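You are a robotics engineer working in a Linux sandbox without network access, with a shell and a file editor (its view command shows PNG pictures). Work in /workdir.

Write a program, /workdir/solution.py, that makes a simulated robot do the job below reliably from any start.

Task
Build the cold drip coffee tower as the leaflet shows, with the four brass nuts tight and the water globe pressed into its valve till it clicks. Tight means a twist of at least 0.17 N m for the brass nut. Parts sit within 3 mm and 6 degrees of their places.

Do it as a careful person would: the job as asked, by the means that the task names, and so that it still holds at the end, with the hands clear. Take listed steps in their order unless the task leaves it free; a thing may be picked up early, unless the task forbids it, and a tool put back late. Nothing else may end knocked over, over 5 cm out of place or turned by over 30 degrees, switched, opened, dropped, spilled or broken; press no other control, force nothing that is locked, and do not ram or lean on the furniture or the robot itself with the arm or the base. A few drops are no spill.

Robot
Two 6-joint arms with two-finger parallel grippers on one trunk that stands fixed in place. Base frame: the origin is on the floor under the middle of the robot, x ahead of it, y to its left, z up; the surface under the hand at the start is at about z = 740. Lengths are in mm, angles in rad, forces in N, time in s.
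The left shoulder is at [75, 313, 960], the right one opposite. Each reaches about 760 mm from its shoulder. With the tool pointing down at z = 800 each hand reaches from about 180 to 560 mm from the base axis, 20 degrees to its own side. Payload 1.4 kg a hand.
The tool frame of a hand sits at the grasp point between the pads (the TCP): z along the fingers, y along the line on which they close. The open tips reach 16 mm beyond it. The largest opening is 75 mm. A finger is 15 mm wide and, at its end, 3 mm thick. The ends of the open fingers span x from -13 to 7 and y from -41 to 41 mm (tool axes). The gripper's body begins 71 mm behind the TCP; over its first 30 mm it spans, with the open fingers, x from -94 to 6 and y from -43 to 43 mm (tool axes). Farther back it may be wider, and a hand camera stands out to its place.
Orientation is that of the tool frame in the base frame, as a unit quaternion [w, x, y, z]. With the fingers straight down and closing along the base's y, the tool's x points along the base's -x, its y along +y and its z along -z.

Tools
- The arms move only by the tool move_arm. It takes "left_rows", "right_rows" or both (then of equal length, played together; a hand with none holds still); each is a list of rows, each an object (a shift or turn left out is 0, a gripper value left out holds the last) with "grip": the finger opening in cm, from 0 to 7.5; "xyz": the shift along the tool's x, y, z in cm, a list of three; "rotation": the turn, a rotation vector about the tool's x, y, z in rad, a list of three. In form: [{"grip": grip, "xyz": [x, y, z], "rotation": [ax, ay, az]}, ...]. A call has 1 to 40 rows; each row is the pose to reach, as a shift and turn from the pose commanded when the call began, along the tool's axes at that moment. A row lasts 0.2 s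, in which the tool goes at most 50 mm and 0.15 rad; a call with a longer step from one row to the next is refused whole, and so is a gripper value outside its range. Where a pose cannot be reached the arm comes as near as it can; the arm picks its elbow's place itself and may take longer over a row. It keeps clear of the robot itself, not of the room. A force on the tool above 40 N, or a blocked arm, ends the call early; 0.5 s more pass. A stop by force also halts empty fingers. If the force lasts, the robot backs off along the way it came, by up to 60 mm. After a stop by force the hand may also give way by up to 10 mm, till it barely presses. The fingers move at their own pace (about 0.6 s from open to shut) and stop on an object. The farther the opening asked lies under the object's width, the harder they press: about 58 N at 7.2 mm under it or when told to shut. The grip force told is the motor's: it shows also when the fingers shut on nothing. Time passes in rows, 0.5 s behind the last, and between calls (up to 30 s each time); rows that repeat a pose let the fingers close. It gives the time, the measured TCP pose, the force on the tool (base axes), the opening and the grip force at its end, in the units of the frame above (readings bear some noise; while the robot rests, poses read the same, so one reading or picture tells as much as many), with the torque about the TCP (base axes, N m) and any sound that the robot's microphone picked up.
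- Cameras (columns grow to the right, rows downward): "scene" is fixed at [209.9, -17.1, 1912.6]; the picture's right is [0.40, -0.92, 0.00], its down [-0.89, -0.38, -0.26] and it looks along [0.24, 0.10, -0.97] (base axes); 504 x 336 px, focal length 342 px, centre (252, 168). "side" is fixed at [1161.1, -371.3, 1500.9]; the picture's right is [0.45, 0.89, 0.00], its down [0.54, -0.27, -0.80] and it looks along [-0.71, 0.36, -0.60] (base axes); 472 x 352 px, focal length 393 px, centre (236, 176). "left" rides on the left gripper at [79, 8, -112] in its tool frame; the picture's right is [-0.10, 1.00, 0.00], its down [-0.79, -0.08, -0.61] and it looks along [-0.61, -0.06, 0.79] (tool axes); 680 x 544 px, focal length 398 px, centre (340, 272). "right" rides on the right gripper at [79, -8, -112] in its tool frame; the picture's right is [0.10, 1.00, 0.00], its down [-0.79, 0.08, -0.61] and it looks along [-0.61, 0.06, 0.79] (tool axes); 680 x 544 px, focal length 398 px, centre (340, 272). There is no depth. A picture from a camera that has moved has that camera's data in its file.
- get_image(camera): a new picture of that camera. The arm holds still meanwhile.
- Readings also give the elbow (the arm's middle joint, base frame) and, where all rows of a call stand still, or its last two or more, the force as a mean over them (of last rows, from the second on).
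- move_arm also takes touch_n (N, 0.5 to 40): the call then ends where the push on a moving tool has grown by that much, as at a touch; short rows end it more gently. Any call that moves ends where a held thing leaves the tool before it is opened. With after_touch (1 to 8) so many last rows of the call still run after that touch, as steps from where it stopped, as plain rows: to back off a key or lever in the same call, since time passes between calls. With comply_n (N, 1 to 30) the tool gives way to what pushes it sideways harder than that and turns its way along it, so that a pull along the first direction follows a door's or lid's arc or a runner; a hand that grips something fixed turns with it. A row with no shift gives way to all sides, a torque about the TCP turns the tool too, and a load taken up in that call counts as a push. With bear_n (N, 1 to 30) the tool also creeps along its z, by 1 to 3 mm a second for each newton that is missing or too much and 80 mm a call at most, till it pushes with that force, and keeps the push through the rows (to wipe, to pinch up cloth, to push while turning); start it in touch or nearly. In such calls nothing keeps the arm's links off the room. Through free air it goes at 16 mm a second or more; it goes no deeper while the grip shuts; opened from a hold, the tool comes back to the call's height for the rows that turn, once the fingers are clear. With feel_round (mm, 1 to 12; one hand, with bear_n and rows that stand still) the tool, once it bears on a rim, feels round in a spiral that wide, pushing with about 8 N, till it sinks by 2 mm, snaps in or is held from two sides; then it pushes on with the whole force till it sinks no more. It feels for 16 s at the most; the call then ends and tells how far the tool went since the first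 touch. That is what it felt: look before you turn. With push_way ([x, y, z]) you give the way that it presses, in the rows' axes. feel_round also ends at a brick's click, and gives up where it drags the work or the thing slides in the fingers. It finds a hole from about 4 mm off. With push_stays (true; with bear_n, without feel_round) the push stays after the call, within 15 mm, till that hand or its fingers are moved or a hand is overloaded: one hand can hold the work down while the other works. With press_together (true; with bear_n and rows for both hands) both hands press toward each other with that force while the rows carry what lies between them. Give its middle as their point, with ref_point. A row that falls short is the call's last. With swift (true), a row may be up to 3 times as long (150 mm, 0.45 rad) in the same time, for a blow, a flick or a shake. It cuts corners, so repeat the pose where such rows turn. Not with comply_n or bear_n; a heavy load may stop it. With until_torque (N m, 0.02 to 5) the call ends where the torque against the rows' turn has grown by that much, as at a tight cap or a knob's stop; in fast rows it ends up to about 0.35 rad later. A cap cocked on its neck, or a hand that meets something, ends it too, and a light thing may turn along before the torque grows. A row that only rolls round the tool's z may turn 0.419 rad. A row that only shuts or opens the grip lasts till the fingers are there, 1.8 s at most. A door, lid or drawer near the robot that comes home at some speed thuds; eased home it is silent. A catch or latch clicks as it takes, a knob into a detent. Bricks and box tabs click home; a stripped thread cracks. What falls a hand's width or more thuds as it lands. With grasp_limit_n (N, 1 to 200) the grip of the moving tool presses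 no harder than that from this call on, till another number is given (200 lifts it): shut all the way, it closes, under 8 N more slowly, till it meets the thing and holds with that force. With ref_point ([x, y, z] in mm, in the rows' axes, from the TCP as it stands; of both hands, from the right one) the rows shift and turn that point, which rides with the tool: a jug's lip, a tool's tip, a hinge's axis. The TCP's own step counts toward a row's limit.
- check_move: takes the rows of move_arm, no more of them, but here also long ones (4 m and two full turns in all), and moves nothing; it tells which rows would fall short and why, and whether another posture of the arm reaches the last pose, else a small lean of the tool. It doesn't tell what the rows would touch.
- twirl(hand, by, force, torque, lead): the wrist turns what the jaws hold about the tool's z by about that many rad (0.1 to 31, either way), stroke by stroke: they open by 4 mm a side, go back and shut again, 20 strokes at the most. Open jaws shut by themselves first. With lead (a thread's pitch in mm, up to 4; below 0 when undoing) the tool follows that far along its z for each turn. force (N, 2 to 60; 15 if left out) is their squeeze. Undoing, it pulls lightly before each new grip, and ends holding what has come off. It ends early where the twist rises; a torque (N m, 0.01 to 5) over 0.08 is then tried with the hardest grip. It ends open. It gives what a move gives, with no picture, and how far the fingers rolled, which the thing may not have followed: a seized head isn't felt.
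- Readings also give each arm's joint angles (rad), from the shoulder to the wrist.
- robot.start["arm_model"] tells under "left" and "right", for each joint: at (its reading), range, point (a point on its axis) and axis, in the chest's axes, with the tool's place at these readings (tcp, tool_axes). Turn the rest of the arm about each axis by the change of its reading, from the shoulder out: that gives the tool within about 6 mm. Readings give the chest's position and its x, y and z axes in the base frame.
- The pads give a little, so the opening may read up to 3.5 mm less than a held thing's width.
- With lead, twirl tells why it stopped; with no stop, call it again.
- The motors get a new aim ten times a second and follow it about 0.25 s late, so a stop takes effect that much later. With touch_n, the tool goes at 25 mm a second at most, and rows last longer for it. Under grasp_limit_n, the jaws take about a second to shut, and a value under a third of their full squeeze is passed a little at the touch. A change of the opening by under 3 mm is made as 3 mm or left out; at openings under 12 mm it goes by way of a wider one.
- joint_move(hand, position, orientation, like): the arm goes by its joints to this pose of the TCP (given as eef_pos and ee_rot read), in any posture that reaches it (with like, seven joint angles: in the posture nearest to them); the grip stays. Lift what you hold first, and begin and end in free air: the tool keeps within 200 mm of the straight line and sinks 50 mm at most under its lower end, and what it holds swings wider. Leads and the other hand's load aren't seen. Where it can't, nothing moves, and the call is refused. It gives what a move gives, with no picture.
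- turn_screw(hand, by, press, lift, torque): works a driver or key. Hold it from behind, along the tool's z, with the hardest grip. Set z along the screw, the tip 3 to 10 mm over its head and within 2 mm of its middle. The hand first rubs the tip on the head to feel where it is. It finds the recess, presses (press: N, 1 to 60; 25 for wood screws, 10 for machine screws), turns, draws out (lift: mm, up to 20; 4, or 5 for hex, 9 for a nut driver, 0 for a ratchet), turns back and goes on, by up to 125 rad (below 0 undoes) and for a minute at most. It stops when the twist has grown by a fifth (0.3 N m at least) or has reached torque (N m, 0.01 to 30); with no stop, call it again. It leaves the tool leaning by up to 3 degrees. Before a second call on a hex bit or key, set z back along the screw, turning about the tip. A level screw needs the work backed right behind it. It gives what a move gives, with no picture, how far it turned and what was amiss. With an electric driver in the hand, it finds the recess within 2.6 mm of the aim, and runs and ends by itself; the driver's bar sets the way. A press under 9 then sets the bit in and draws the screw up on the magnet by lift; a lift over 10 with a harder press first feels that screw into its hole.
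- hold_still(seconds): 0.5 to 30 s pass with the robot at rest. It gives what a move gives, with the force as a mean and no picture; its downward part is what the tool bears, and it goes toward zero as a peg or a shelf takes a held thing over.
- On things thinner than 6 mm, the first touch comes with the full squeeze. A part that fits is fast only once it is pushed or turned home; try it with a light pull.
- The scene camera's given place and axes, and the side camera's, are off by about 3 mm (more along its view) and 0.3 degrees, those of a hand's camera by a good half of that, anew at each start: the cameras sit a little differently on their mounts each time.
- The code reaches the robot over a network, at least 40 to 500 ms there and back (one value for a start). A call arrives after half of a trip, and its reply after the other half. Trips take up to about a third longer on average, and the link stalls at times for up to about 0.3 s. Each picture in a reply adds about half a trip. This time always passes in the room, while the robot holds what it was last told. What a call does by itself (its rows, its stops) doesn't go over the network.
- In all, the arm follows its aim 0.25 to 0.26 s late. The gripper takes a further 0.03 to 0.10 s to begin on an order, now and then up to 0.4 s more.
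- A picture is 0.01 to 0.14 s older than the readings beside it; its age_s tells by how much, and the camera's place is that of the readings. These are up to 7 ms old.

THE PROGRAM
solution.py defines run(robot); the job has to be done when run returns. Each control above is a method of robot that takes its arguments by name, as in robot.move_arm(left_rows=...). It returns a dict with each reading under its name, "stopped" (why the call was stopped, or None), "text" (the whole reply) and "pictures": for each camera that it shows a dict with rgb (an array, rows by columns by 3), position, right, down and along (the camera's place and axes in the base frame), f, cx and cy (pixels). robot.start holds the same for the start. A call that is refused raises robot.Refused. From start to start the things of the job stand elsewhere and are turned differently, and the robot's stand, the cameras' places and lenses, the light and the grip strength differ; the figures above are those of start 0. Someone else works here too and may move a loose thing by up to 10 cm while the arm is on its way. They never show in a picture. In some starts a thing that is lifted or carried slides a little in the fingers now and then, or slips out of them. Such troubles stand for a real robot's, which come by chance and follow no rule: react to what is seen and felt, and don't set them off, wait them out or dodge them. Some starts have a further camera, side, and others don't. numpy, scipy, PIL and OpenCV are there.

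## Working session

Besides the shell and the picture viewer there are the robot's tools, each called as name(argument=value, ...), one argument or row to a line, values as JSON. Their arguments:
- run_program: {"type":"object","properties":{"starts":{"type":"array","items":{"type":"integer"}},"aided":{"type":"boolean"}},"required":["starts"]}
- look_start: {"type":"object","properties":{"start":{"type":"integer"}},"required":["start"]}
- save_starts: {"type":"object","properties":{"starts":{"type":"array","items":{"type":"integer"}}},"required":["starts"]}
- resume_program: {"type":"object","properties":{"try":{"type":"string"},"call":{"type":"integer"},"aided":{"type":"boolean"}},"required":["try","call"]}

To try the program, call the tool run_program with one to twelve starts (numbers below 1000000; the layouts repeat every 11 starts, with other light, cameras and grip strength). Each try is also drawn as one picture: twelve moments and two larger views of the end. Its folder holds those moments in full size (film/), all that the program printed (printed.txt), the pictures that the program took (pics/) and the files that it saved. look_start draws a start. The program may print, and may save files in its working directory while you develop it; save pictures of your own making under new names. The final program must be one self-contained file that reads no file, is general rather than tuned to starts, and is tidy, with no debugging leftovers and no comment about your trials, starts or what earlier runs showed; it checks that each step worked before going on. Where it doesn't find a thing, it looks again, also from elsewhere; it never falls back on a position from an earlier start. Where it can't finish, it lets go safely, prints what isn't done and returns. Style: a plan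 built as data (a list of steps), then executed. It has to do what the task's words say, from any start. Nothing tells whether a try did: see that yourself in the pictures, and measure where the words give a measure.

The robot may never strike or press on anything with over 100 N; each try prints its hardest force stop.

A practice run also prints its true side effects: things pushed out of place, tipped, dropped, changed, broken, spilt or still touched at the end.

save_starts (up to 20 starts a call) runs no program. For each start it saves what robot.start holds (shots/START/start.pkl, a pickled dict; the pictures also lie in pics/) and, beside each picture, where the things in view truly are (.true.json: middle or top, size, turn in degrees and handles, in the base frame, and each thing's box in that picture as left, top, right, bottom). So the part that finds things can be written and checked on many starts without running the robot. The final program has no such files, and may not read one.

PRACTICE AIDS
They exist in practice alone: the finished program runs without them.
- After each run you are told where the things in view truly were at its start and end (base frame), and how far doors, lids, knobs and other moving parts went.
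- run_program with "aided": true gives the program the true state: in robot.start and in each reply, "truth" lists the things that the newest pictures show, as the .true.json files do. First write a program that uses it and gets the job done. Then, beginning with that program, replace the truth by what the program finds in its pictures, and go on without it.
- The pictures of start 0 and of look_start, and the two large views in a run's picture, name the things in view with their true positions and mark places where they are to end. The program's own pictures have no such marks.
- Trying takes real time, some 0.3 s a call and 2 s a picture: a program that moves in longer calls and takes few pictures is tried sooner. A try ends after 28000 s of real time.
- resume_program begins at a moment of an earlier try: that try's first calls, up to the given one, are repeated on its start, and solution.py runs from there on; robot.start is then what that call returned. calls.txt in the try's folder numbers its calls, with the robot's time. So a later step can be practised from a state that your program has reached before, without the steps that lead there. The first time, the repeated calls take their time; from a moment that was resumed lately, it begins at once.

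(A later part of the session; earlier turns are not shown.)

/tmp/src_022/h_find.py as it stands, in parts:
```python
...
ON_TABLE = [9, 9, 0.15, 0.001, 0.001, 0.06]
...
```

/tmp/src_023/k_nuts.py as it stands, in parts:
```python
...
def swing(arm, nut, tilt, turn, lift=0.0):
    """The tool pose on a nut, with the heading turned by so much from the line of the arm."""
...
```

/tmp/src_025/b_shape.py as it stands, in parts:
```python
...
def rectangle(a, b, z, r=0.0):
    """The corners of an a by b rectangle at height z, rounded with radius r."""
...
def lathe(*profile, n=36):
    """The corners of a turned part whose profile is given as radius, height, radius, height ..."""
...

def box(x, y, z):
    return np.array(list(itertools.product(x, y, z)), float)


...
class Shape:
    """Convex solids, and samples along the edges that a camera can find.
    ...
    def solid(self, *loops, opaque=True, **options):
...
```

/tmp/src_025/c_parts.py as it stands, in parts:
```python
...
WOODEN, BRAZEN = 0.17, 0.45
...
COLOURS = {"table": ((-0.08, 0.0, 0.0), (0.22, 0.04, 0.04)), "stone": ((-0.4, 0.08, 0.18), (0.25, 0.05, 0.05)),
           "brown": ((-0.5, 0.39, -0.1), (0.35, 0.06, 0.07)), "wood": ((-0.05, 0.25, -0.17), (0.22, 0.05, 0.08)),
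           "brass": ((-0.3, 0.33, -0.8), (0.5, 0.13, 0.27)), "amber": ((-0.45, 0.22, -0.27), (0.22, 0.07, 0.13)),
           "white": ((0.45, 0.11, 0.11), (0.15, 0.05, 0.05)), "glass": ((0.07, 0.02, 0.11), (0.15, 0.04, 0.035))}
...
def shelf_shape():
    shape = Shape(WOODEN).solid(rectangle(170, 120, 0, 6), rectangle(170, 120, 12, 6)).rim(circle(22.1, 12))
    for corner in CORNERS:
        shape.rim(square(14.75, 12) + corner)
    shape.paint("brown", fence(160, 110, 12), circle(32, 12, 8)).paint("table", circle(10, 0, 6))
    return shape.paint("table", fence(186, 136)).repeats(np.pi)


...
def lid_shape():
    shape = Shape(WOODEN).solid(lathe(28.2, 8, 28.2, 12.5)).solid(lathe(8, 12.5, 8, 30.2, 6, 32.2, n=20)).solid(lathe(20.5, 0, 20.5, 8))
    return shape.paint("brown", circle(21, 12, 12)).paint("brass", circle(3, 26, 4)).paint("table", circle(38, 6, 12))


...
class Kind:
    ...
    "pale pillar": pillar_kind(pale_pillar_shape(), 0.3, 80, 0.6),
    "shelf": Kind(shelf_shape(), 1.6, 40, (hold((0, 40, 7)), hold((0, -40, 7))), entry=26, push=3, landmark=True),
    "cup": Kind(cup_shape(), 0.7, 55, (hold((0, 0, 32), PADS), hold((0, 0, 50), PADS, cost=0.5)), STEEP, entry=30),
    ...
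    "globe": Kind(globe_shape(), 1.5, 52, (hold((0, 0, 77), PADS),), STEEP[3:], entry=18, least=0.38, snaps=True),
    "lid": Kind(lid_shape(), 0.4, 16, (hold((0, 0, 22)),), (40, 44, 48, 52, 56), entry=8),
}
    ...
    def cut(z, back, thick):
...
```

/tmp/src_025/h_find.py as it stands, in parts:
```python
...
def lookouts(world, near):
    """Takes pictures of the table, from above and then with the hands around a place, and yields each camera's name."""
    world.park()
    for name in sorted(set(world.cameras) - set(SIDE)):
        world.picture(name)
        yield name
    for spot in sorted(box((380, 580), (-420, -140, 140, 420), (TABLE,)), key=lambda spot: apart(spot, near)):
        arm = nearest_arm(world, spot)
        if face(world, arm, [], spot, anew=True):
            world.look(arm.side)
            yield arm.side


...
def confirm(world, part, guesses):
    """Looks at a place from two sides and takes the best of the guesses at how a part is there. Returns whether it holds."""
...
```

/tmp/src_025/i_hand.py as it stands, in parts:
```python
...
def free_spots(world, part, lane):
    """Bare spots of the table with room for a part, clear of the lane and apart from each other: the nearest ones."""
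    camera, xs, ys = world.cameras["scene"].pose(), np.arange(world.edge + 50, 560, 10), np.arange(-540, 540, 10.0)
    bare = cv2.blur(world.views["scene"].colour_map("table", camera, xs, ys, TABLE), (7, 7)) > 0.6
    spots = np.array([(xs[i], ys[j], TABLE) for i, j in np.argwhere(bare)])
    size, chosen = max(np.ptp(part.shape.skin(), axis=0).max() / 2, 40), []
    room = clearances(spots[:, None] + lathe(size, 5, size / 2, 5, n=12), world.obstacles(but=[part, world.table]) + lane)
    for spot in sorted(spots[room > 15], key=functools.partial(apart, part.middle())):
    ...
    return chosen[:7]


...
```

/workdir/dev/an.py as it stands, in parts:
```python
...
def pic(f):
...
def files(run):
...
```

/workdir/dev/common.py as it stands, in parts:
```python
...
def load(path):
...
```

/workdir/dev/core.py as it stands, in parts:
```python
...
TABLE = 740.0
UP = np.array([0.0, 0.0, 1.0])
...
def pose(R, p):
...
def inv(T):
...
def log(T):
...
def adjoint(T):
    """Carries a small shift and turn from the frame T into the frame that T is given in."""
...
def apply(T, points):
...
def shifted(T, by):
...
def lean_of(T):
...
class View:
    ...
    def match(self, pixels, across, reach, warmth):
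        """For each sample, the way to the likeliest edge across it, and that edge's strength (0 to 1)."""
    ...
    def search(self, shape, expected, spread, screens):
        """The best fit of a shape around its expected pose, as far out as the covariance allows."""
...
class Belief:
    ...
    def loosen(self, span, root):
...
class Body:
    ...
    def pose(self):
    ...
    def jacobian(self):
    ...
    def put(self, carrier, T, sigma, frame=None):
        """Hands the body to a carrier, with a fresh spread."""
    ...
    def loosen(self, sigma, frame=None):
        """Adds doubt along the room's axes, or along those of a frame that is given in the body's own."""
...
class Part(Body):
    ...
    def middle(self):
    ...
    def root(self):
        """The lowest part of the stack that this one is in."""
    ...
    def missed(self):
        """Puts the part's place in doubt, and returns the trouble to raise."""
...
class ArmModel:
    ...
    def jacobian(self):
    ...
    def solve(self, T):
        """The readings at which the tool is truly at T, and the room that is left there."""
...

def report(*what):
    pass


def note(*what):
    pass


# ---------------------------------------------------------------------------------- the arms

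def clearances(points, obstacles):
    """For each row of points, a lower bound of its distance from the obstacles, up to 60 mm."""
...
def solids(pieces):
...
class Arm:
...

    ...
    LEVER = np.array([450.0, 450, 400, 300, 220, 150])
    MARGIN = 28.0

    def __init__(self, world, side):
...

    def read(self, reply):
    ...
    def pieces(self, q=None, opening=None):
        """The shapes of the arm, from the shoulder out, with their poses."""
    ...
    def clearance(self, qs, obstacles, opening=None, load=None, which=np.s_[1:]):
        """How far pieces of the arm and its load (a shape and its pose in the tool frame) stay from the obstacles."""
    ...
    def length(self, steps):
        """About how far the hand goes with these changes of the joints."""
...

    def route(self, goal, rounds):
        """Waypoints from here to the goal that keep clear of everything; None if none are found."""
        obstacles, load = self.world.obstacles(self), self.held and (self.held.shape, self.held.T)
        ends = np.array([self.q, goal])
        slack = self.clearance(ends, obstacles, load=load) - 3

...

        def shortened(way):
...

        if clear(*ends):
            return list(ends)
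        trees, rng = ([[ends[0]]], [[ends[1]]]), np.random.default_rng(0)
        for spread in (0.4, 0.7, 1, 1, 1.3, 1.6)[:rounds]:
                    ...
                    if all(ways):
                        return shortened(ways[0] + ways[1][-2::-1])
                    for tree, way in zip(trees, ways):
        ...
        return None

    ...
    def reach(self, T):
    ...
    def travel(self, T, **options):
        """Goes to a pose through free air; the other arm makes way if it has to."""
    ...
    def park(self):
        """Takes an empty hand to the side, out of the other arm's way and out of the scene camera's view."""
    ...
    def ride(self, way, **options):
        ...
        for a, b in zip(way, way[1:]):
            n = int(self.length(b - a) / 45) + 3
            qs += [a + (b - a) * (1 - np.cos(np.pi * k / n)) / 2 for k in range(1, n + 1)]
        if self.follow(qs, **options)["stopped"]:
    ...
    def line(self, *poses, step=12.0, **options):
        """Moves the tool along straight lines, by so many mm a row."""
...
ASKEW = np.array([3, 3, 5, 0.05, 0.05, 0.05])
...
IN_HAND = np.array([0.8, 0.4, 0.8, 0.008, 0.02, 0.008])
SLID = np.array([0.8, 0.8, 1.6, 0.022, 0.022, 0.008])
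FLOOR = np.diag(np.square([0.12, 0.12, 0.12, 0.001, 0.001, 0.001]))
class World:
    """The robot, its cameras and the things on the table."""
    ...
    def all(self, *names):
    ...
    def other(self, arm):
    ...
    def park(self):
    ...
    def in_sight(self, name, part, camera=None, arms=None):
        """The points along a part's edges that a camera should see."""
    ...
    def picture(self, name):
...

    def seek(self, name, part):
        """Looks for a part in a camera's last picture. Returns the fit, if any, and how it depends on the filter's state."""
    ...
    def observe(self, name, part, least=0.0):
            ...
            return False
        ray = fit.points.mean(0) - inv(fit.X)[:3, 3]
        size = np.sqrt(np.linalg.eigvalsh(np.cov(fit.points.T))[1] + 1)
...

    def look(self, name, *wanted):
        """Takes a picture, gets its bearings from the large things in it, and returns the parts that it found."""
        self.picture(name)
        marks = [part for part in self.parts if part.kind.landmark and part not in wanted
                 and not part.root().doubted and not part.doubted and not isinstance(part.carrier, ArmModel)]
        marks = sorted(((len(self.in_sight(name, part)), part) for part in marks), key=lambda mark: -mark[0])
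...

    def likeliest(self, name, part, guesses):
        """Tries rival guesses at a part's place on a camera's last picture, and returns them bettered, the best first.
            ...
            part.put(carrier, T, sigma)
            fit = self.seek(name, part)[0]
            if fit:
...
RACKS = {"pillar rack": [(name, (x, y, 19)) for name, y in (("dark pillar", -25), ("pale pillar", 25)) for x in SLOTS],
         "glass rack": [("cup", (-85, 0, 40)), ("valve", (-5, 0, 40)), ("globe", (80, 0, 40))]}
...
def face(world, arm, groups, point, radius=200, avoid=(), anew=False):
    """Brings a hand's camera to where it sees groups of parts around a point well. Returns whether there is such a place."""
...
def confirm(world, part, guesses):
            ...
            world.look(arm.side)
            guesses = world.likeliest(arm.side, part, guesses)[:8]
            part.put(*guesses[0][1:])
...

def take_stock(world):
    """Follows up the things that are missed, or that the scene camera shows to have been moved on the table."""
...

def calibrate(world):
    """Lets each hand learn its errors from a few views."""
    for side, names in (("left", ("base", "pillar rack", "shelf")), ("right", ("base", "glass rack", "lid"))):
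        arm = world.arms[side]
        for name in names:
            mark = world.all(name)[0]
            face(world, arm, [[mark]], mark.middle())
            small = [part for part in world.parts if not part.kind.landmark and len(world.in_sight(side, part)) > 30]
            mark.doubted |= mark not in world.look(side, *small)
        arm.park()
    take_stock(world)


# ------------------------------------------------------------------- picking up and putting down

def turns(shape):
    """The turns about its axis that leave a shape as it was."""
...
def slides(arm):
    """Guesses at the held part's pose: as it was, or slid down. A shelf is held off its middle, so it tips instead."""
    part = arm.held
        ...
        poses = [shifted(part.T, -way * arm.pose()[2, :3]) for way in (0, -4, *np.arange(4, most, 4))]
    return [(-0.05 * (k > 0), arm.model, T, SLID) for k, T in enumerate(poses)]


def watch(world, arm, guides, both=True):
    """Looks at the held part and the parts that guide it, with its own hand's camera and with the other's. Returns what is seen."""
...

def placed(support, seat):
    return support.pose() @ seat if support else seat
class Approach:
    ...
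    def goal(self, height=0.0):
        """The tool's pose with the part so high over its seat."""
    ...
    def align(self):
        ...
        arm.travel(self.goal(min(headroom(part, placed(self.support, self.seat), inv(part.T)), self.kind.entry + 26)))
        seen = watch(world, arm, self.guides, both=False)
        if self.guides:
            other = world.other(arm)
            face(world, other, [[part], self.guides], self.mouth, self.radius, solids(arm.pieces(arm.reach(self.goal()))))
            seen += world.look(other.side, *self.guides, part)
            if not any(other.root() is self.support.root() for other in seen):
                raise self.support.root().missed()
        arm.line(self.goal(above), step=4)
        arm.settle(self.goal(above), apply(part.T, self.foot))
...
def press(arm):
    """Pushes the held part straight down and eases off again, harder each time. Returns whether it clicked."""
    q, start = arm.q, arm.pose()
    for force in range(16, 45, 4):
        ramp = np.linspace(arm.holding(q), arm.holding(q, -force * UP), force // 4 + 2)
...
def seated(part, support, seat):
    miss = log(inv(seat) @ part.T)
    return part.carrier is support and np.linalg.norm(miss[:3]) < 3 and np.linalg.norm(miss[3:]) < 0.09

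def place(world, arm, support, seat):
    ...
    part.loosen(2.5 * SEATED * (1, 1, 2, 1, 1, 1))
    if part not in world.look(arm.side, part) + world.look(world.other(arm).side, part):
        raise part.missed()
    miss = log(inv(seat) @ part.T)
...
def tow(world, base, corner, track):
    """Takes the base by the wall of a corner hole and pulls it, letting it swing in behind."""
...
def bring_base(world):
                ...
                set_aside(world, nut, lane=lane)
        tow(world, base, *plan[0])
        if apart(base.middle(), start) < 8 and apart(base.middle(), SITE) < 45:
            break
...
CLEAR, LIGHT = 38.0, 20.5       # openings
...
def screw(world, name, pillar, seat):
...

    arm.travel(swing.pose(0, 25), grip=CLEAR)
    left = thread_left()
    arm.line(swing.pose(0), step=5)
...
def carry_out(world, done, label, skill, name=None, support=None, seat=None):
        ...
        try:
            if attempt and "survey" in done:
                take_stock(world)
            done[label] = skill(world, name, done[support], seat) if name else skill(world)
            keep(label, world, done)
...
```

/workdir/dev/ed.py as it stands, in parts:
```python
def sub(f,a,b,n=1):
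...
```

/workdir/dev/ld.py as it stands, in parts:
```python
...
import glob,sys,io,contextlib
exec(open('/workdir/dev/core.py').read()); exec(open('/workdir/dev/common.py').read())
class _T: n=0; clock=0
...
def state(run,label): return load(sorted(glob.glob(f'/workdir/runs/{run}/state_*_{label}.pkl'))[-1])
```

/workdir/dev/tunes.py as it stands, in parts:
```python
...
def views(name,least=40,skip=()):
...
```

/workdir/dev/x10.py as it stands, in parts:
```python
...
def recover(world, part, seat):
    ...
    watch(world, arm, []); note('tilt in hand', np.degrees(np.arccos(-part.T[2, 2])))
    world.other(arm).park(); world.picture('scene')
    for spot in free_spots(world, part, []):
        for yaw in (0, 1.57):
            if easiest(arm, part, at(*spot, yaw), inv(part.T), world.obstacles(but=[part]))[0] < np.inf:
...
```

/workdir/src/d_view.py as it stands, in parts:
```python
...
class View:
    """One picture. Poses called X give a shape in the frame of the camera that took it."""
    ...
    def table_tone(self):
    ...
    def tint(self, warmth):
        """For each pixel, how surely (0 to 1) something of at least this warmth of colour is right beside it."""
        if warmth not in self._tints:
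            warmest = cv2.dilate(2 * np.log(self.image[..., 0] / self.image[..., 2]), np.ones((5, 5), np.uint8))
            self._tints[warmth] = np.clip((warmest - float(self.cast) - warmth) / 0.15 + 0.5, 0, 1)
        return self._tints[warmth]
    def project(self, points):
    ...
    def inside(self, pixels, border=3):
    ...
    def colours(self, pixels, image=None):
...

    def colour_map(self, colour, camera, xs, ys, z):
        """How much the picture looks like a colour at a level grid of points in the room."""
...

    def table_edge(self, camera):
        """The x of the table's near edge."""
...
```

```bash
cd /workdir/dev; export OMP_NUM_THREADS=1 OPENBLAS_NUM_THREADS=1; python3 - <<'E'
from ed import *
sub('d_view.py','''        """For each pixel, how surely (0 to 1) something of at least this warmth of colour is right beside it."""''',
'''        """For each pixel, a weight that is 1 where something of at least this warmth of colour is right beside it, else 0.5."""''')
sub('d_view.py','/ 0.15 + 0.5, 0, 1)','/ 0.15 + 0.5, 0.5, 1)')
cut('d_view.py','    def colour_map(','    def table_edge(','''    def likeness(self, colour, camera, points):
        """How much the picture looks like a colour at these points in the room."""
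        mean, sigma = COLOURS[colour]
        likeness = 1 / (1 + (np.sum(((self.tone - self.table_tone() - mean) / sigma) ** 2, 2) / 7) ** 2)
        points = apply(inv(camera), points)
        pixels = self.project(points)
        return self.colours(pixels, likeness.astype(np.float32)) * (self.inside(pixels) & (points[..., 2] > 20))

    def colour_map(self, colour, camera, xs, ys, z):
        return self.likeness(colour, camera, box(xs, ys, [z]).reshape(len(xs), len(ys), 3))

''')
sub('b_shape.py','''def box(x, y, z):
    return np.array(list(itertools.product(x, y, z)), float)''','''def box(x, y, z):
    """All points that have these coordinates."""
    return np.stack(np.meshgrid(x, y, z, indexing="ij"), -1).reshape(-1, 3).astype(float)''')
sub('c_parts.py','shape = Shape(WOODEN).solid(rectangle(170, 120, 0, 6)','shape = Shape().solid(rectangle(170, 120, 0, 6)')
sub('c_parts.py','shape = Shape(WOODEN).solid(lathe(28.2, 8','shape = Shape().solid(lathe(28.2, 8')
sub('c_parts.py','entry=26, push=3, landmark=True','entry=26, push=3, least=0.5, landmark=True')
sub('c_parts.py','(40, 44, 48, 52, 56), entry=8)','(40, 44, 48, 52, 56), entry=8, least=0.4)')
E
cat ed.py; python3 build.py; cat > t6.py <<'E'
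exec(open('ld.py').read())
import an,collections
R=collections.defaultdict(list);F=collections.defaultdict(list)
for d in sorted(glob.glob('/workdir/runs/025_start*')):
    run=d.split('/')[-1];fs=an.files(run);sc={n:f for n,f in fs.items() if f.endswith('scene.png')}
    first=sorted(glob.glob(d+'/pics/*_scene.png'))[0]
    jobs=[(glob.glob(d+'/state_*_calibration.pkl')[0],first)]
    for s in glob.glob(d+'/state_*_mishap.pkl'):
        n=int(s.split('state_')[1].split('_')[0]);m=[k for k in sc if n<k<n+5]
        if m: jobs.append((s,sc[m[0]]))
    for s,f in jobs[:4]:
        w,done=load(s);v=View(an.pic(f));C=w.cameras['scene'].pose()
        for p in w.parts:
            if p.carrier is None and p.shape.paints and lean_of(p.pose())<.2:
                pts=apply(p.pose(),p.shape.paints[0][1]);b=v.likeness('table',C,pts).mean()
                R[p.name].append((b,run[-2:],s.split('state_')[1][:-4],p.doubted))
                if f==first:
                    for a in range(6): F[p.name].append(v.likeness('table',C,pts+50*np.array([np.cos(a),np.sin(a),0])).mean())
for k,v in R.items():
    v=sorted(v)[::-1];print(f'{k:12} med {v[len(v)//2][0]:.2f} moved50',np.percentile(F[k],[10,50]).round(2),' '.join(f'{b:.2f}@{r}:{s[:8]}{"*"*d}' for b,r,s,d in v[:6]))
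E
python3 t6.py
```

```text
def sub(f,a,b,n=1):
    f='/workdir/src/'+f;s=open(f).read(); assert s.count(a)>=1,(f,a); open(f,'w').write(s.replace(a,b) if n==0 else s.replace(a,b,n))
def cut(f,a,b,new):
    "replaces from a up to (not including) b; b=None: to the end"
    f='/workdir/src/'+f;s=open(f).read();i=s.index(a);j=s.index(b,i+1) if b else len(s);open(f,'w').write(s[:i]+new+s[j:])Traceback (most recent call last):
  File "/workdir/dev/t6.py", line 20, in <module>
    v=sorted(v)[::-1];print(f'{k:12} med {v[len(v)//2][0]:.2f} moved50',np.percentile(F[k],[10,50]).round(2),' '.join(f'{b:.2f}@{r}:{s[:8]}{"*"*d}' for b,r,s,d in v[:6]))
                                                                                                             ~~~~~~~~^^^^^^^^^^^^^^^^^^^^^^^^^^^^^^^^^^^^^^^^^^^^^^^^^^^^
  File "/workdir/dev/t6.py", line 20, in <genexpr>
    v=sorted(v)[::-1];print(f'{k:12} med {v[len(v)//2][0]:.2f} moved50',np.percentile(F[k],[10,50]).round(2),' '.join(f'{b:.2f}@{r}:{s[:8]}{"*"*d}' for b,r,s,d in v[:6]))
                                                                                                                                            ~~~^~
TypeError: can't multiply sequence by non-int of type 'numpy.bool'
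```

```bash
cd /workdir/dev; export OMP_NUM_THREADS=1 OPENBLAS_NUM_THREADS=1; sed -i 's/{"\*"\*d}/{"*"*int(d)}/' t6.py; python3 t6.py
```

```text
base         med 0.06 moved50 [0.29 0.43] 0.38@16:91_misha* 0.14@13:151_mish* 0.10@21:53_calib 0.08@22:25_calib 0.08@14:20_calib 0.08@16:20_calib
pillar rack  med 0.03 moved50 [0.18 0.39] 0.04@14:661_mish 0.04@13:25_calib 0.04@21:940_mish 0.03@19:97_misha 0.03@13:151_mish 0.03@19:764_mish
glass rack   med 0.01 moved50 [0.19 0.52] 0.03@17:25_calib 0.03@21:53_calib 0.02@15:19_calib 0.02@18:20_calib 0.02@17:494_mish 0.02@17:419_mish
shelf        med 0.01 moved50 [0.16 0.39] 0.04@18:20_calib 0.03@17:25_calib 0.02@18:20_calib 0.02@14:20_calib 0.01@21:53_calib 0.01@13:151_mish
carafe       med 0.02 moved50 [0.13 0.65] 0.99@17:494_mish* 0.99@17:620_mish* 0.99@17:419_mish* 0.05@20:173_mish* 0.04@15:19_calib 0.04@17:25_calib
lid          med 0.01 moved50 [0.88 0.94] 0.04@20:173_mish 0.04@17:494_mish 0.02@21:53_calib 0.01@17:620_mish 0.01@16:91_misha 0.01@16:20_calib
filter       med 0.08 moved50 [0.17 0.98] 0.11@12:20_calib 0.10@13:151_mish 0.10@13:25_calib 0.10@21:53_calib 0.09@17:494_mish 0.09@16:20_calib
nut          med 0.00 moved50 [0.11 0.98] 0.94@20:578_mish* 0.09@14:645_mish 0.07@17:25_calib 0.06@20:173_mish 0.06@19:20_calib 0.06@19:764_mish
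```

```bash
cd /workdir/dev; export OMP_NUM_THREADS=1 OPENBLAS_NUM_THREADS=1; python3 - <<'E'
from ed import *
# ---- seeking with raw scores
cut('g_room.py','    def seek(','        ray = fit.points','''    def seek(self, name, part, least):
        """Looks for a part in a camera's last picture. Returns the fit, if it scores enough, and how it depends on the filter's state."""
        camera, W = self.cameras[name], part.pose()
        H = adjoint(inv(W)) @ (part.jacobian() - camera.jacobian())
        screens = self.screens(camera.pose(), part)
        fit = self.views[name].search(part.shape, inv(camera.pose()) @ W, H @ self.belief.P @ H.T + FLOOR, screens)
        report(self.views[name], camera, part, fit, screens)
        return (fit if fit and fit.score >= least and fit.surprise < 40 else None), H

    def scores(self, names, part):
        return [fit.score if fit else 0.0 for fit, _ in (self.seek(name, part, 0) for name in names)]

    def observe(self, name, part, least=0.0):
        """Looks for a part in a camera's last picture and lets the filter learn from it. Returns whether it was found."""
        fit, H = self.seek(name, part, max(least, part.kind.least))
        if not fit:
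            return False
''')
sub('g_room.py','''    def look(self, name, *wanted):''','''    def make_out(self, names, part):
        """Observes a part if the first of these cameras, or all of them together, show it well enough. Returns whether they do."""
        scores = self.scores(names, part)
        return max(scores[0], np.mean(scores)) >= part.kind.least and any([self.observe(name, part) for name in names])

    def look(self, name, *wanted):''')
sub('g_room.py','def likeliest(self, name, part, guesses):','def likeliest(self, name, part, guesses, least):')
sub('g_room.py','fit = self.seek(name, part)[0]','fit = self.seek(name, part, least)[0]')
sub('h_find.py','world.likeliest(arm.side, part, guesses)[:8]','world.likeliest(arm.side, part, guesses, part.kind.least)[:8]')
sub('i_hand.py','''    return [(-0.05 * (k > 0), arm.model, T, SLID) for k, T in enumerate(poses)]''',
'''    return [(-0.05 * (k > 0), arm.model, T, SLID) for k, T in enumerate(poses)] + [(-0.05, arm.model, part.T, 0.75 * ASKEW)]''')
sub('i_hand.py','"""Guesses at the held part\'s pose: as it was, or slid down. A shelf is held off its middle, so it tips instead."""',
 '"""Guesses at the held part\'s pose: as it was, slid down, or askew. A shelf is held off its middle, so it tips as it slides."""')
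cut('i_hand.py','def watch(','def placed(','''def watch(world, arm, guides):
    """Looks at the held part with its own hand's camera and, if parts guide it, with the other's too. Returns what is seen."""
    part, cameras = arm.held, [arm.side] + [world.other(arm).side] * bool(guides)
    seen = [found for camera in cameras for found in world.look(camera, *guides)]
    part.loosen(0.3 * IN_HAND, inv(part.T))
    guesses, scores = slides(arm), world.scores(cameras, part)
    for camera in cameras:
        guesses = [(*guess[:3], SLID) for guess in world.likeliest(camera, part, guesses, 0)[:5]]
    score, *guess = guesses[0]
    if score > max(sum(scores) + 0.05 * len(cameras), part.kind.least * len(cameras) * 0.85):
        change = log(inv(part.T) @ guess[1])
        note("SLID", part.name, scores, score, change[:3], np.degrees(change[3:]), arm.opening)
        part.put(*guess)
    return seen + [part] * world.make_out(cameras, part)


''')
cut('i_hand.py','        seen = watch(world, arm, self.guides, both=False)','        arm.line(self.goal(above), step=4)','''        if self.guides:
            face(world, world.other(arm), [[part], self.guides], self.mouth, self.radius, solids(arm.pieces(arm.reach(self.goal()))))
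        seen = watch(world, arm, self.guides)
        if self.guides and not any(other.root() is self.support.root() for other in seen):
            raise self.support.root().missed()
''')
sub('i_hand.py','''    if part not in world.look(arm.side, part) + world.look(world.other(arm).side, part):
        raise part.missed()''','''    cameras = arm.side, world.other(arm).side
    for camera in cameras:
        world.look(camera, but=part)
    if not world.make_out(cameras, part):
        raise part.missed()''')
sub('g_room.py','def look(self, name, *wanted):','def look(self, name, *wanted, but=None):')
sub('g_room.py','and part not in wanted\n','and part not in (*wanted, but)\n')
# ---- cruising height
sub('f_arm.py','''    MARGIN = 28.0
''','''    MARGIN, CRUISE = 28.0, TABLE + 120
''')
sub('f_arm.py','''    def route(self, goal, rounds):
        """Waypoints from here to the goal that keep clear of everything; None if none are found."""
        obstacles, load = self.world.obstacles(self), self.held and (self.held.shape, self.held.T)
        ends = np.array([self.q, goal])
''','''    def over(self, q, obstacles, load):
        """The posture straight over a low one from which the hand can pass over loose things, if there is room for it."""
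        T = self.model.pose(q)
        above, room = self.model.solve(shifted(T, (self.CRUISE - T[2, 3]) * UP))
        gaps = self.clearance(np.linspace(q, above, 5), obstacles, load=load)
        return above if T[2, 3] < self.CRUISE - 15 and room > 0.04 and gaps.min() > min(gaps[0] - 3, self.MARGIN) else q

    def route(self, goal, rounds):
        """Waypoints from here to the goal that keep clear of everything; None if none are found."""
        obstacles, load = self.world.obstacles(self), self.held and (self.held.shape, self.held.T)
        ends = np.array([self.over(q, obstacles, load) for q in (self.q, goal)])
''')
sub('f_arm.py','            return list(ends)\n','            return [self.q, *ends, goal]\n')
sub('f_arm.py','return shortened(ways[0] + ways[1][-2::-1])','return [self.q, *shortened(ways[0] + ways[1][-2::-1]), goal]')
sub('f_arm.py','''            n = int(self.length(b - a) / 45) + 3
''','''            n = int(self.length(b - a) / 45) + 3 * bool(np.any(a != b))
''')
# ---- glance, calibration
sub('h_find.py','''def take_stock(world):''','''def glance(world):
    """Makes sure, from above, that the table is not bare where a loose thing should stand."""
    world.picture("scene")
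    for part in world.parts:
        if part.carrier is None and part.name not in RACKS and part.shape.paints and lean_of(part.pose()) < 0.2:
            points = apply(part.pose(), part.shape.paints[0][1])
            if world.views["scene"].likeness("table", world.cameras["scene"].pose(), points).mean() > 0.3:
                raise part.missed()


def take_stock(world):''')
cut('h_find.py','def calibrate(',None,'''def calibrate(world):
    """Lets each hand learn its errors from a few views, and checks from close by what those have not shown well."""
    seen = []
    for side, names in (("left", ("base", "pillar rack", "shelf")), ("right", ("base", "glass rack", "lid"))):
        arm = world.arms[side]
        for name in names:
            mark = world.all(name)[0]
            face(world, arm, [[mark]], mark.middle())
            small = [part for part in world.parts if not part.kind.landmark and len(world.in_sight(side, part)) > 30]
            seen += world.look(side, *small)
            mark.doubted |= mark not in seen
        arm.park()
    for part in world.all("carafe", "filter", "lid", "shelf"):
        part.doubted |= seen.count(part) < 2
    take_stock(world)
''')
sub('z_plan.py','''            if attempt and "survey" in done:
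                take_stock(world)
''','''            if "survey" in done:
                take_stock(world) if attempt else glance(world)
''')
sub('j_base.py','''        tow(world, base, *plan[0])
''','''        glance(world)
        tow(world, base, *plan[0])
''')
sub('k_nuts.py','''    arm.travel(swing.pose(0, 25), grip=CLEAR)
''','''    world.other(arm).park()
    arm.travel(swing.pose(0, 25), grip=CLEAR)
''')
E
python3 build.py; cat dry.py; grep -n "seek(\|watch(\|likeliest(" core.py
```

```text
"dry run of the whole plan with perfect perception: tests the planners"
import sys,core
from fake import *
T0=time.time();_ob=core.World.observe
def note(*a):
    if a[0] in('fit','aside','drag','base at','swing'): print(f'  [{time.time()-T0:.0f}s t{R.t:.0f}]',*[round(float(x),2) if isinstance(x,(float,np.floating)) else x for x in a],flush=True)
core.note=note;core.keep=lambda *a:0
def mishap(w): raise
core.mishap=mishap
core.press=lambda arm:print('   give',arm.give(arm.q,TIPS,-30*UP)) or True
core.Swing.wrench=lambda *a:1
core.World.likeliest=lambda w,name,part,g:[(2,*g[0][1:])]
core.World.observe=lambda w,name,part,least=0:_ob(w,name,part,least) if name=='scene' else True
core.World.look=lambda w,name,*wanted:list(w.parts)
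core.Arm.FRICTION=np.zeros(6);core.Arm.holding=lambda a,q,push=0,twist=0:q
def grip(arm,opening):
    if opening==0: opening=R.width
    arm.synchronise();return arm.send([arm.q],grip=opening)
core.Arm.grip=grip
_pick=core.pick
def pick(w,arm,body,g): R.width=body.kind.width;_pick(w,arm,body,g)
core.pick=pick
def tow(w,base,corner,track):
    c,arm,g=core.choose_pinch(w,corner,track,w.obstacles(but=[base]));print('  tow',corner[:2],arm and arm.side,round(c,2),track[0][:2,3].round(),round(np.degrees(yaw_of(track[0]))),'->',track[-1][:2,3].round(),round(np.degrees(yaw_of(track[-1]))),f'{time.time()-T0:.0f}s');base.T=track[-1]
core.tow=tow
for st in map(int,sys.argv[1:]):
    R=Fake(st);w=World(R);print('start',st)
    try:
        done={}
        for step in PLAN:
            if not carry_out(w,done,*step): break
    except Trouble as e:
        import traceback;print('TROUBLE',e,[f.name for f in traceback.extract_tb(e.__traceback__)])
1206:    def seek(self, name, part, least):
1216:        return [fit.score if fit else 0.0 for fit, _ in (self.seek(name, part, 0) for name in names)]
1220:        fit, H = self.seek(name, part, max(least, part.kind.least))
1244:    def likeliest(self, name, part, guesses, least):
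1252:            fit = self.seek(name, part, least)[0]
1363:            guesses = world.likeliest(arm.side, part, guesses, part.kind.least)[:8]
1541:def watch(world, arm, guides):
1548:        guesses = [(*guess[:3], SLID) for guess in world.likeliest(camera, part, guesses, 0)[:5]]
1595:        seen = watch(world, arm, self.guides)
1601:            if part not in watch(world, arm, self.guides):
1669:        watch(world, arm, way.guides)
```

```bash
cd /workdir/dev; export OMP_NUM_THREADS=1 OPENBLAS_NUM_THREADS=1; python3 - <<'E'
from ed import *
sub('h_find.py','''    for part in world.all("carafe", "filter", "lid", "shelf"):
        part.doubted |= seen.count(part) < 2
''','''    for part in world.all("shelf", "carafe", "filter", "lid"):
        if seen.count(part) < 2:
            confirm(world, part, [(0, None, part.pose(), ON_TABLE)])
''')
sub('h_find.py','''            mark.doubted |= mark not in seen
        arm.park()
''','''            mark.doubted |= mark not in seen
''')
sub('i_hand.py','''    camera, xs, ys = world.cameras["scene"].pose(), np.arange(world.edge + 50''','''    world.park()
    world.picture("scene")
    camera, xs, ys = world.cameras["scene"].pose(), np.arange(world.edge + 50''')
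E
python3 build.py; grep -hE "slipped" ../runs/023_start*/out.txt ../runs/025_start*/out.txt | grep -v Trouble | sort | uniq -c; for r in 023 025; do for d in ../runs/${r}_start*; do grep -E "STOP.*left the tool|STOP.*slip" $d/out.txt | sed "s|^|${d##*/} |" | cut -c1-150 | head -4; done; done; cat fake.py | head -40
```

```text
      2 base: the nut slipped from the fingers
      1 nut 1: the nut slipped from the fingers
      3 upper shelf: the shelf slipped from the fingers
023_start10 [579 t1256] STOP left stopped in row 9 (left hand): the held thing left the tool; the commanded pose is now the measured one 0.0 [-1.   0.
023_start2 [538 t1169] STOP left stopped in row 21 (left hand): the held thing left the tool; the commanded pose is now the measured one 36.8 [-0.1 -0
023_start5 [62 t130] STOP right stopped in row 17 (right hand): the held thing left the tool; the commanded pose is now the measured one 0.0 [-0.5 -0.
023_start6 [498 t1194] STOP left stopped in row 11 (left hand): the held thing left the tool; the commanded pose is now the measured one 18.7 [ 0.5 -1
023_start7 [53 t128] STOP right stopped in row 14 (right hand): the held thing left the tool; the commanded pose is now the measured one 0.0 [ 1.1  1.
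023_start7 [613 t1384] STOP left stopped in row 13 (left hand): the held thing left the tool; the commanded pose is now the measured one 0.0 [ 0.8  1.
023_start8 [599 t1398] STOP left stopped in row 4 (left hand): the held thing left the tool; the commanded pose is now the measured one 0.0 [-0.6  0.2
023_start9 [594 t1476] STOP right stopped in row 33 (right hand): the held thing left the tool; the commanded pose is now the measured one 18.7 [1.  0
023_start9 [607 t1513] STOP right stopped in row 33 (right hand): the held thing left the tool; the commanded pose is now the measured one 18.7 [3.8 2
023_start9 [620 t1550] STOP right stopped in row 16 (right hand): the held thing left the tool; the commanded pose is now the measured one 21.2 [ 1.2 
023_start9 [632 t1581] STOP right stopped in row 33 (right hand): the held thing left the tool; the commanded pose is now the measured one 21.2 [ 0.9 
025_start20 [561 t1202] STOP right stopped in row 6 (right hand): the held thing left the tool; the commanded pose is now the measured one 0.0 [-0.4 -
"kinematic stand-in for the robot: no pictures but those of a recorded run; for testing planners"
from an import *
class Fake:
    class Refused(Exception): pass
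    def __init__(s,start):
        s.start=pickle.load(open(f'/workdir/shots/{start}/start.pkl','rb'));s.st=start
        s.q={h:np.delete(s.start[h+'_joint angles'],2) for h in SIDE};s.w={h:75 for h in SIDE};s.t=0
    def reply(s):
        r=dict(stopped=None,text='',clock=s.t)
        for h in SIDE: r.update({h+'_joint angles':np.insert(s.q[h],2,0),h+'_eef_pos':forward(h,s.q[h])[:3,3],h+'_gripper_width':s.w[h],h+'_ft_force':np.zeros(3),h+'_torque':np.zeros(3),h+'_grip_force':0})
        return r
    def joint_move(s,hand,position,orientation,like):
        s.q[hand]=inverse(hand,pose(Rotation.from_quat(np.roll(orientation,-1)).as_matrix(),position))[0];return s.reply()
    def move_arm(s,**k):
        for h in SIDE:
            if h+'_rows' in k:
                r=k[h+'_rows'][-1];s.q[h]=inverse(h,forward(h,s.q[h])@exp(np.r_[np.array(r['xyz'])*10,r['rotation']]))[0];s.w[h]=r.get('grip',s.w[h]/10)*10;s.t+=.2*len(k[h+'_rows'])+.7
        return s.reply()
    def get_image(s,camera):
        if camera=='scene': return dict(pictures={camera:pic(sorted(glob.glob(f'/workdir/runs/008_start{s.st}/pics/*_scene.png'))[1])})
        p=dict(s.start['pictures'][camera]);p['rgb']=p['rgb']*0;return dict(pictures={camera:p})
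```

```bash
cd /workdir/dev; export OMP_NUM_THREADS=1 OPENBLAS_NUM_THREADS=1; python3 - <<'E'
s=open('dry.py').read()
s=s.replace("lambda w,name,part,g:[(2,*g[0][1:])]","lambda w,name,part,g,least:[(2,*g[0][1:])]\ncore.World.scores=lambda w,n,p:[1]*len(n)\ncore.glance=lambda w:0")
s=s.replace("lambda w,name,*wanted:list(w.parts)","lambda w,name,*wanted,but=0:list(w.parts)")
open('dry.py','w').write(s)
E
(timeout 550 python3 dry.py 6 > /tmp/d6.txt 2>&1 & timeout 550 python3 dry.py 9 > /tmp/d9.txt 2>&1; wait); for f in /tmp/d6.txt /tmp/d9.txt; do grep -vE "fit (dark|pale)" $f | cut -c1-120 | tail -22; done
```

```text
  [18s t82] aside left [370. 430. 740.] 0.0 0 0
  [18s t82] fit nut left 0.0 16.0 [-1.385  0.    19.786]
  [24s t125] aside right [ 340. -210.  740.] 0.0 0 0
  [24s t125] fit nut right 0.0 23.0 [-2.014 -2.014 19.528]
  tow [-70. -45.] right 0.46 [498.  20.] -83 -> [420.   9.] -43 25s
  [26s t164] fit carafe right 0.0 23.0 [-2.466 -1.424 85.828]
  [45s t375] fit shelf left 0.0 30.0 [  4.268 -40.     18.392]
  [47s t409] fit cup right 0.0 37.0 [-0.881 -3.287 33.192]
  [49s t454] fit filter right 0.0 37.0 [-4.36  -1.168 73.99 ]
  [61s t664] fit shelf left 0.0 37.0 [-5.625 40.    17.787]
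  [64s t700] fit nut right 0.0 44.0 [-4.877 -4.877 17.721]
  [66s t743] swing right 44.0 0.0 0.72
  [68s t870] fit nut right 0.0 37.0 [-3.977 -3.977 18.487]
  [70s t908] swing right 37.0 0.0 1.02
  [71s t999] fit nut left 0.0 44.0 [-3.449  5.973 17.721]
  [76s t1046] swing left 37.0 0.0 1.12
  [76s t1138] fit nut left 0.0 30.0 [-3.696 -2.134 19.092]
  [78s t1176] swing left 30.0 0.0 1.07
  [78s t1267] fit valve right 0.0 58.0 [ 6.    -9.117 21.055]
  [80s t1315] fit globe right 0.0 72.0 [-1.736 -3.006 76.025]
   give [ 0.     0.163  0.13   0.306 -0.314 -0.   ]
  [83s t1347] fit lid right 0.0 52.0 [-7.945  2.129 30.964]
  [22s t129] fit nut left 0.0 16.0 [-1.2    0.693 19.786]
  [27s t171] aside right [ 330. -250.  740.] 0.0 0 0
  [27s t171] fit nut right 0.0 16.0 [-0.979 -0.979 19.786]
  tow [ 70. -45.] left 0.41 [562.  35.] -109 -> [491. -19.] -110 28s
  tow [-70. -45.] left 0.74 [491. -19.] -110 -> [409.  -5.] -64 29s
  [29s t209] fit carafe right 0.0 30.0 [-4.123 -1.105 85.392]
  [51s t417] fit shelf left 0.0 30.0 [ 4.268 40.    18.392]
  [54s t451] fit cup right 0.0 51.0 [ 0.929 -3.468 32.334]
  [56s t498] fit filter right 0.0 37.0 [-4.36  -1.168 73.99 ]
  [67s t708] fit shelf left 0.0 37.0 [ -5.625 -40.     17.787]
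  [70s t747] fit nut right 0.0 44.0 [-5.973 -3.449 17.721]
  [72s t790] swing right 44.0 0.0 0.97
  [74s t903] fit nut left 0.0 44.0 [-3.449  5.973 17.721]
  [78s t948] swing right 37.0 0.0 1.12
  [80s t1044] fit nut left 0.0 44.0 [-3.449  5.973 17.721]
  [86s t1091] swing left 37.0 0.0 1.07
  [87s t1183] fit nut left 0.0 44.0 [-4.877  4.877 17.721]
  [90s t1222] swing left 30.0 0.0 1.07
  [90s t1315] fit valve right 0.0 65.0 [  6.    -10.03   19.884]
  [92s t1362] fit globe right 0.0 58.0 [-0.    -3.604 76.894]
   give [ 0.     0.161  0.132  0.352 -0.242  0.   ]
  [95s t1406] fit lid right 0.0 52.0 [-8.225  0.    30.964]
```

```bash
cd /workdir/dev; export OMP_NUM_THREADS=1 OPENBLAS_NUM_THREADS=1; python3 - <<'E'
from ed import *
sub('z_plan.py','''            if "survey" in done:
                take_stock(world) if attempt else glance(world)
''','''            if "survey" in done:
                check = take_stock if attempt else glance
                check(world)
''')
sub('i_hand.py','''        change = log(inv(part.T) @ guess[1])
''','''        change = log(inv(part.T) @ guess[1])  # dbg
''')
sub('i_hand.py','''    miss = log(inv(seat) @ part.T)
    note("placed"''','''    miss = log(inv(seat) @ part.T)  # dbg
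    note("placed"''')
sub('i_hand.py','''    q, start = arm.q, arm.pose()
''','''    q = arm.q
    start = arm.pose()  # dbg
''')
cut('e_world.py','\n\ndef report(',None,'''
# dbg{

def report(*what):
    pass


def note(*what):
    pass
# }dbg
''')
E
cat > build.py <<'E'
#!/usr/bin/env python3
"build.py [tail.py]: src/*.py -> dev/core.py ; solution.py = core + dev tail, or the final file"
import glob,sys,re
src=''.join(open(f).read() for f in sorted(glob.glob('/workdir/src/*.py')))
open('/workdir/dev/core.py','w').write(src)
clean=re.sub(r'\n# dbg\{.*?# \}dbg\n','\n',src,flags=re.S)
clean=''.join(l for l in clean.splitlines(True) if not re.match(r'\s*(note|report|keep|mishap)\(',l) and not l.rstrip().endswith('# dbg'))
clean=re.sub(r'\n{4,}','\n\n\n',clean).rstrip()+'\n'
compile(clean,'final','exec');open('/workdir/dev/final.py','w').write(clean)
if len(sys.argv)>1:
    open('/workdir/solution.py','w').write(clean if sys.argv[1]=='final' else src.rstrip()+'\n\n\n'+''.join(open(f).read() for f in sys.argv[1:]))
E
cat > lint.py <<'E'
import ast,builtins,re
s=open('/workdir/dev/final.py').read();t=ast.parse(s)
loads={n.id for n in ast.walk(t) if isinstance(n,ast.Name) and isinstance(n.ctx,ast.Load)}|{n.attr for n in ast.walk(t) if isinstance(n,ast.Attribute) and isinstance(n.ctx,ast.Load)}
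stores={n.id for n in ast.walk(t) if isinstance(n,ast.Name) and isinstance(n.ctx,ast.Store)}|{n.name for n in ast.walk(t) if isinstance(n,(ast.FunctionDef,ast.ClassDef,ast.ExceptHandler))}|{a.arg for n in ast.walk(t) if isinstance(n,ast.arguments) for a in n.args+n.kwonlyargs+[x for x in(n.vararg,n.kwarg) if x]}|{(a.asname or a.name) for n in ast.walk(t) if isinstance(n,(ast.Import,ast.ImportFrom)) for a in n.names}
print('undefined',{n.id for n in ast.walk(t) if isinstance(n,ast.Name)}-stores-set(dir(builtins)))
print('unused',stores-loads-{'_',None})
print('unused attr',{n.attr for n in ast.walk(t) if isinstance(n,ast.Attribute)}-loads)
for f in ast.walk(t):
    if isinstance(f,ast.FunctionDef):
        st={n.id for n in ast.walk(f) if isinstance(n,ast.Name) and isinstance(n.ctx,ast.Store)}|{a.arg for a in f.args.args};ld={n.id for n in ast.walk(f) if isinstance(n,ast.Name) and isinstance(n.ctx,ast.Load)}
        if st-ld-{'_','self'}: print(f.name,st-ld-{'_','self'})
print(len(s.splitlines()),'lines; long:',sum(len(l)>132 for l in s.splitlines()),'max',max(map(len,s.splitlines())))
E
cd ..; python3 dev/build.py dev/common.py dev/x9.py; python3 dev/lint.py; rm -rf /tmp/src_026; cp -r src /tmp/src_026
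```

```text
undefined set()
unused set()
unused attr set()
2024 lines; long: 4 max 142
```

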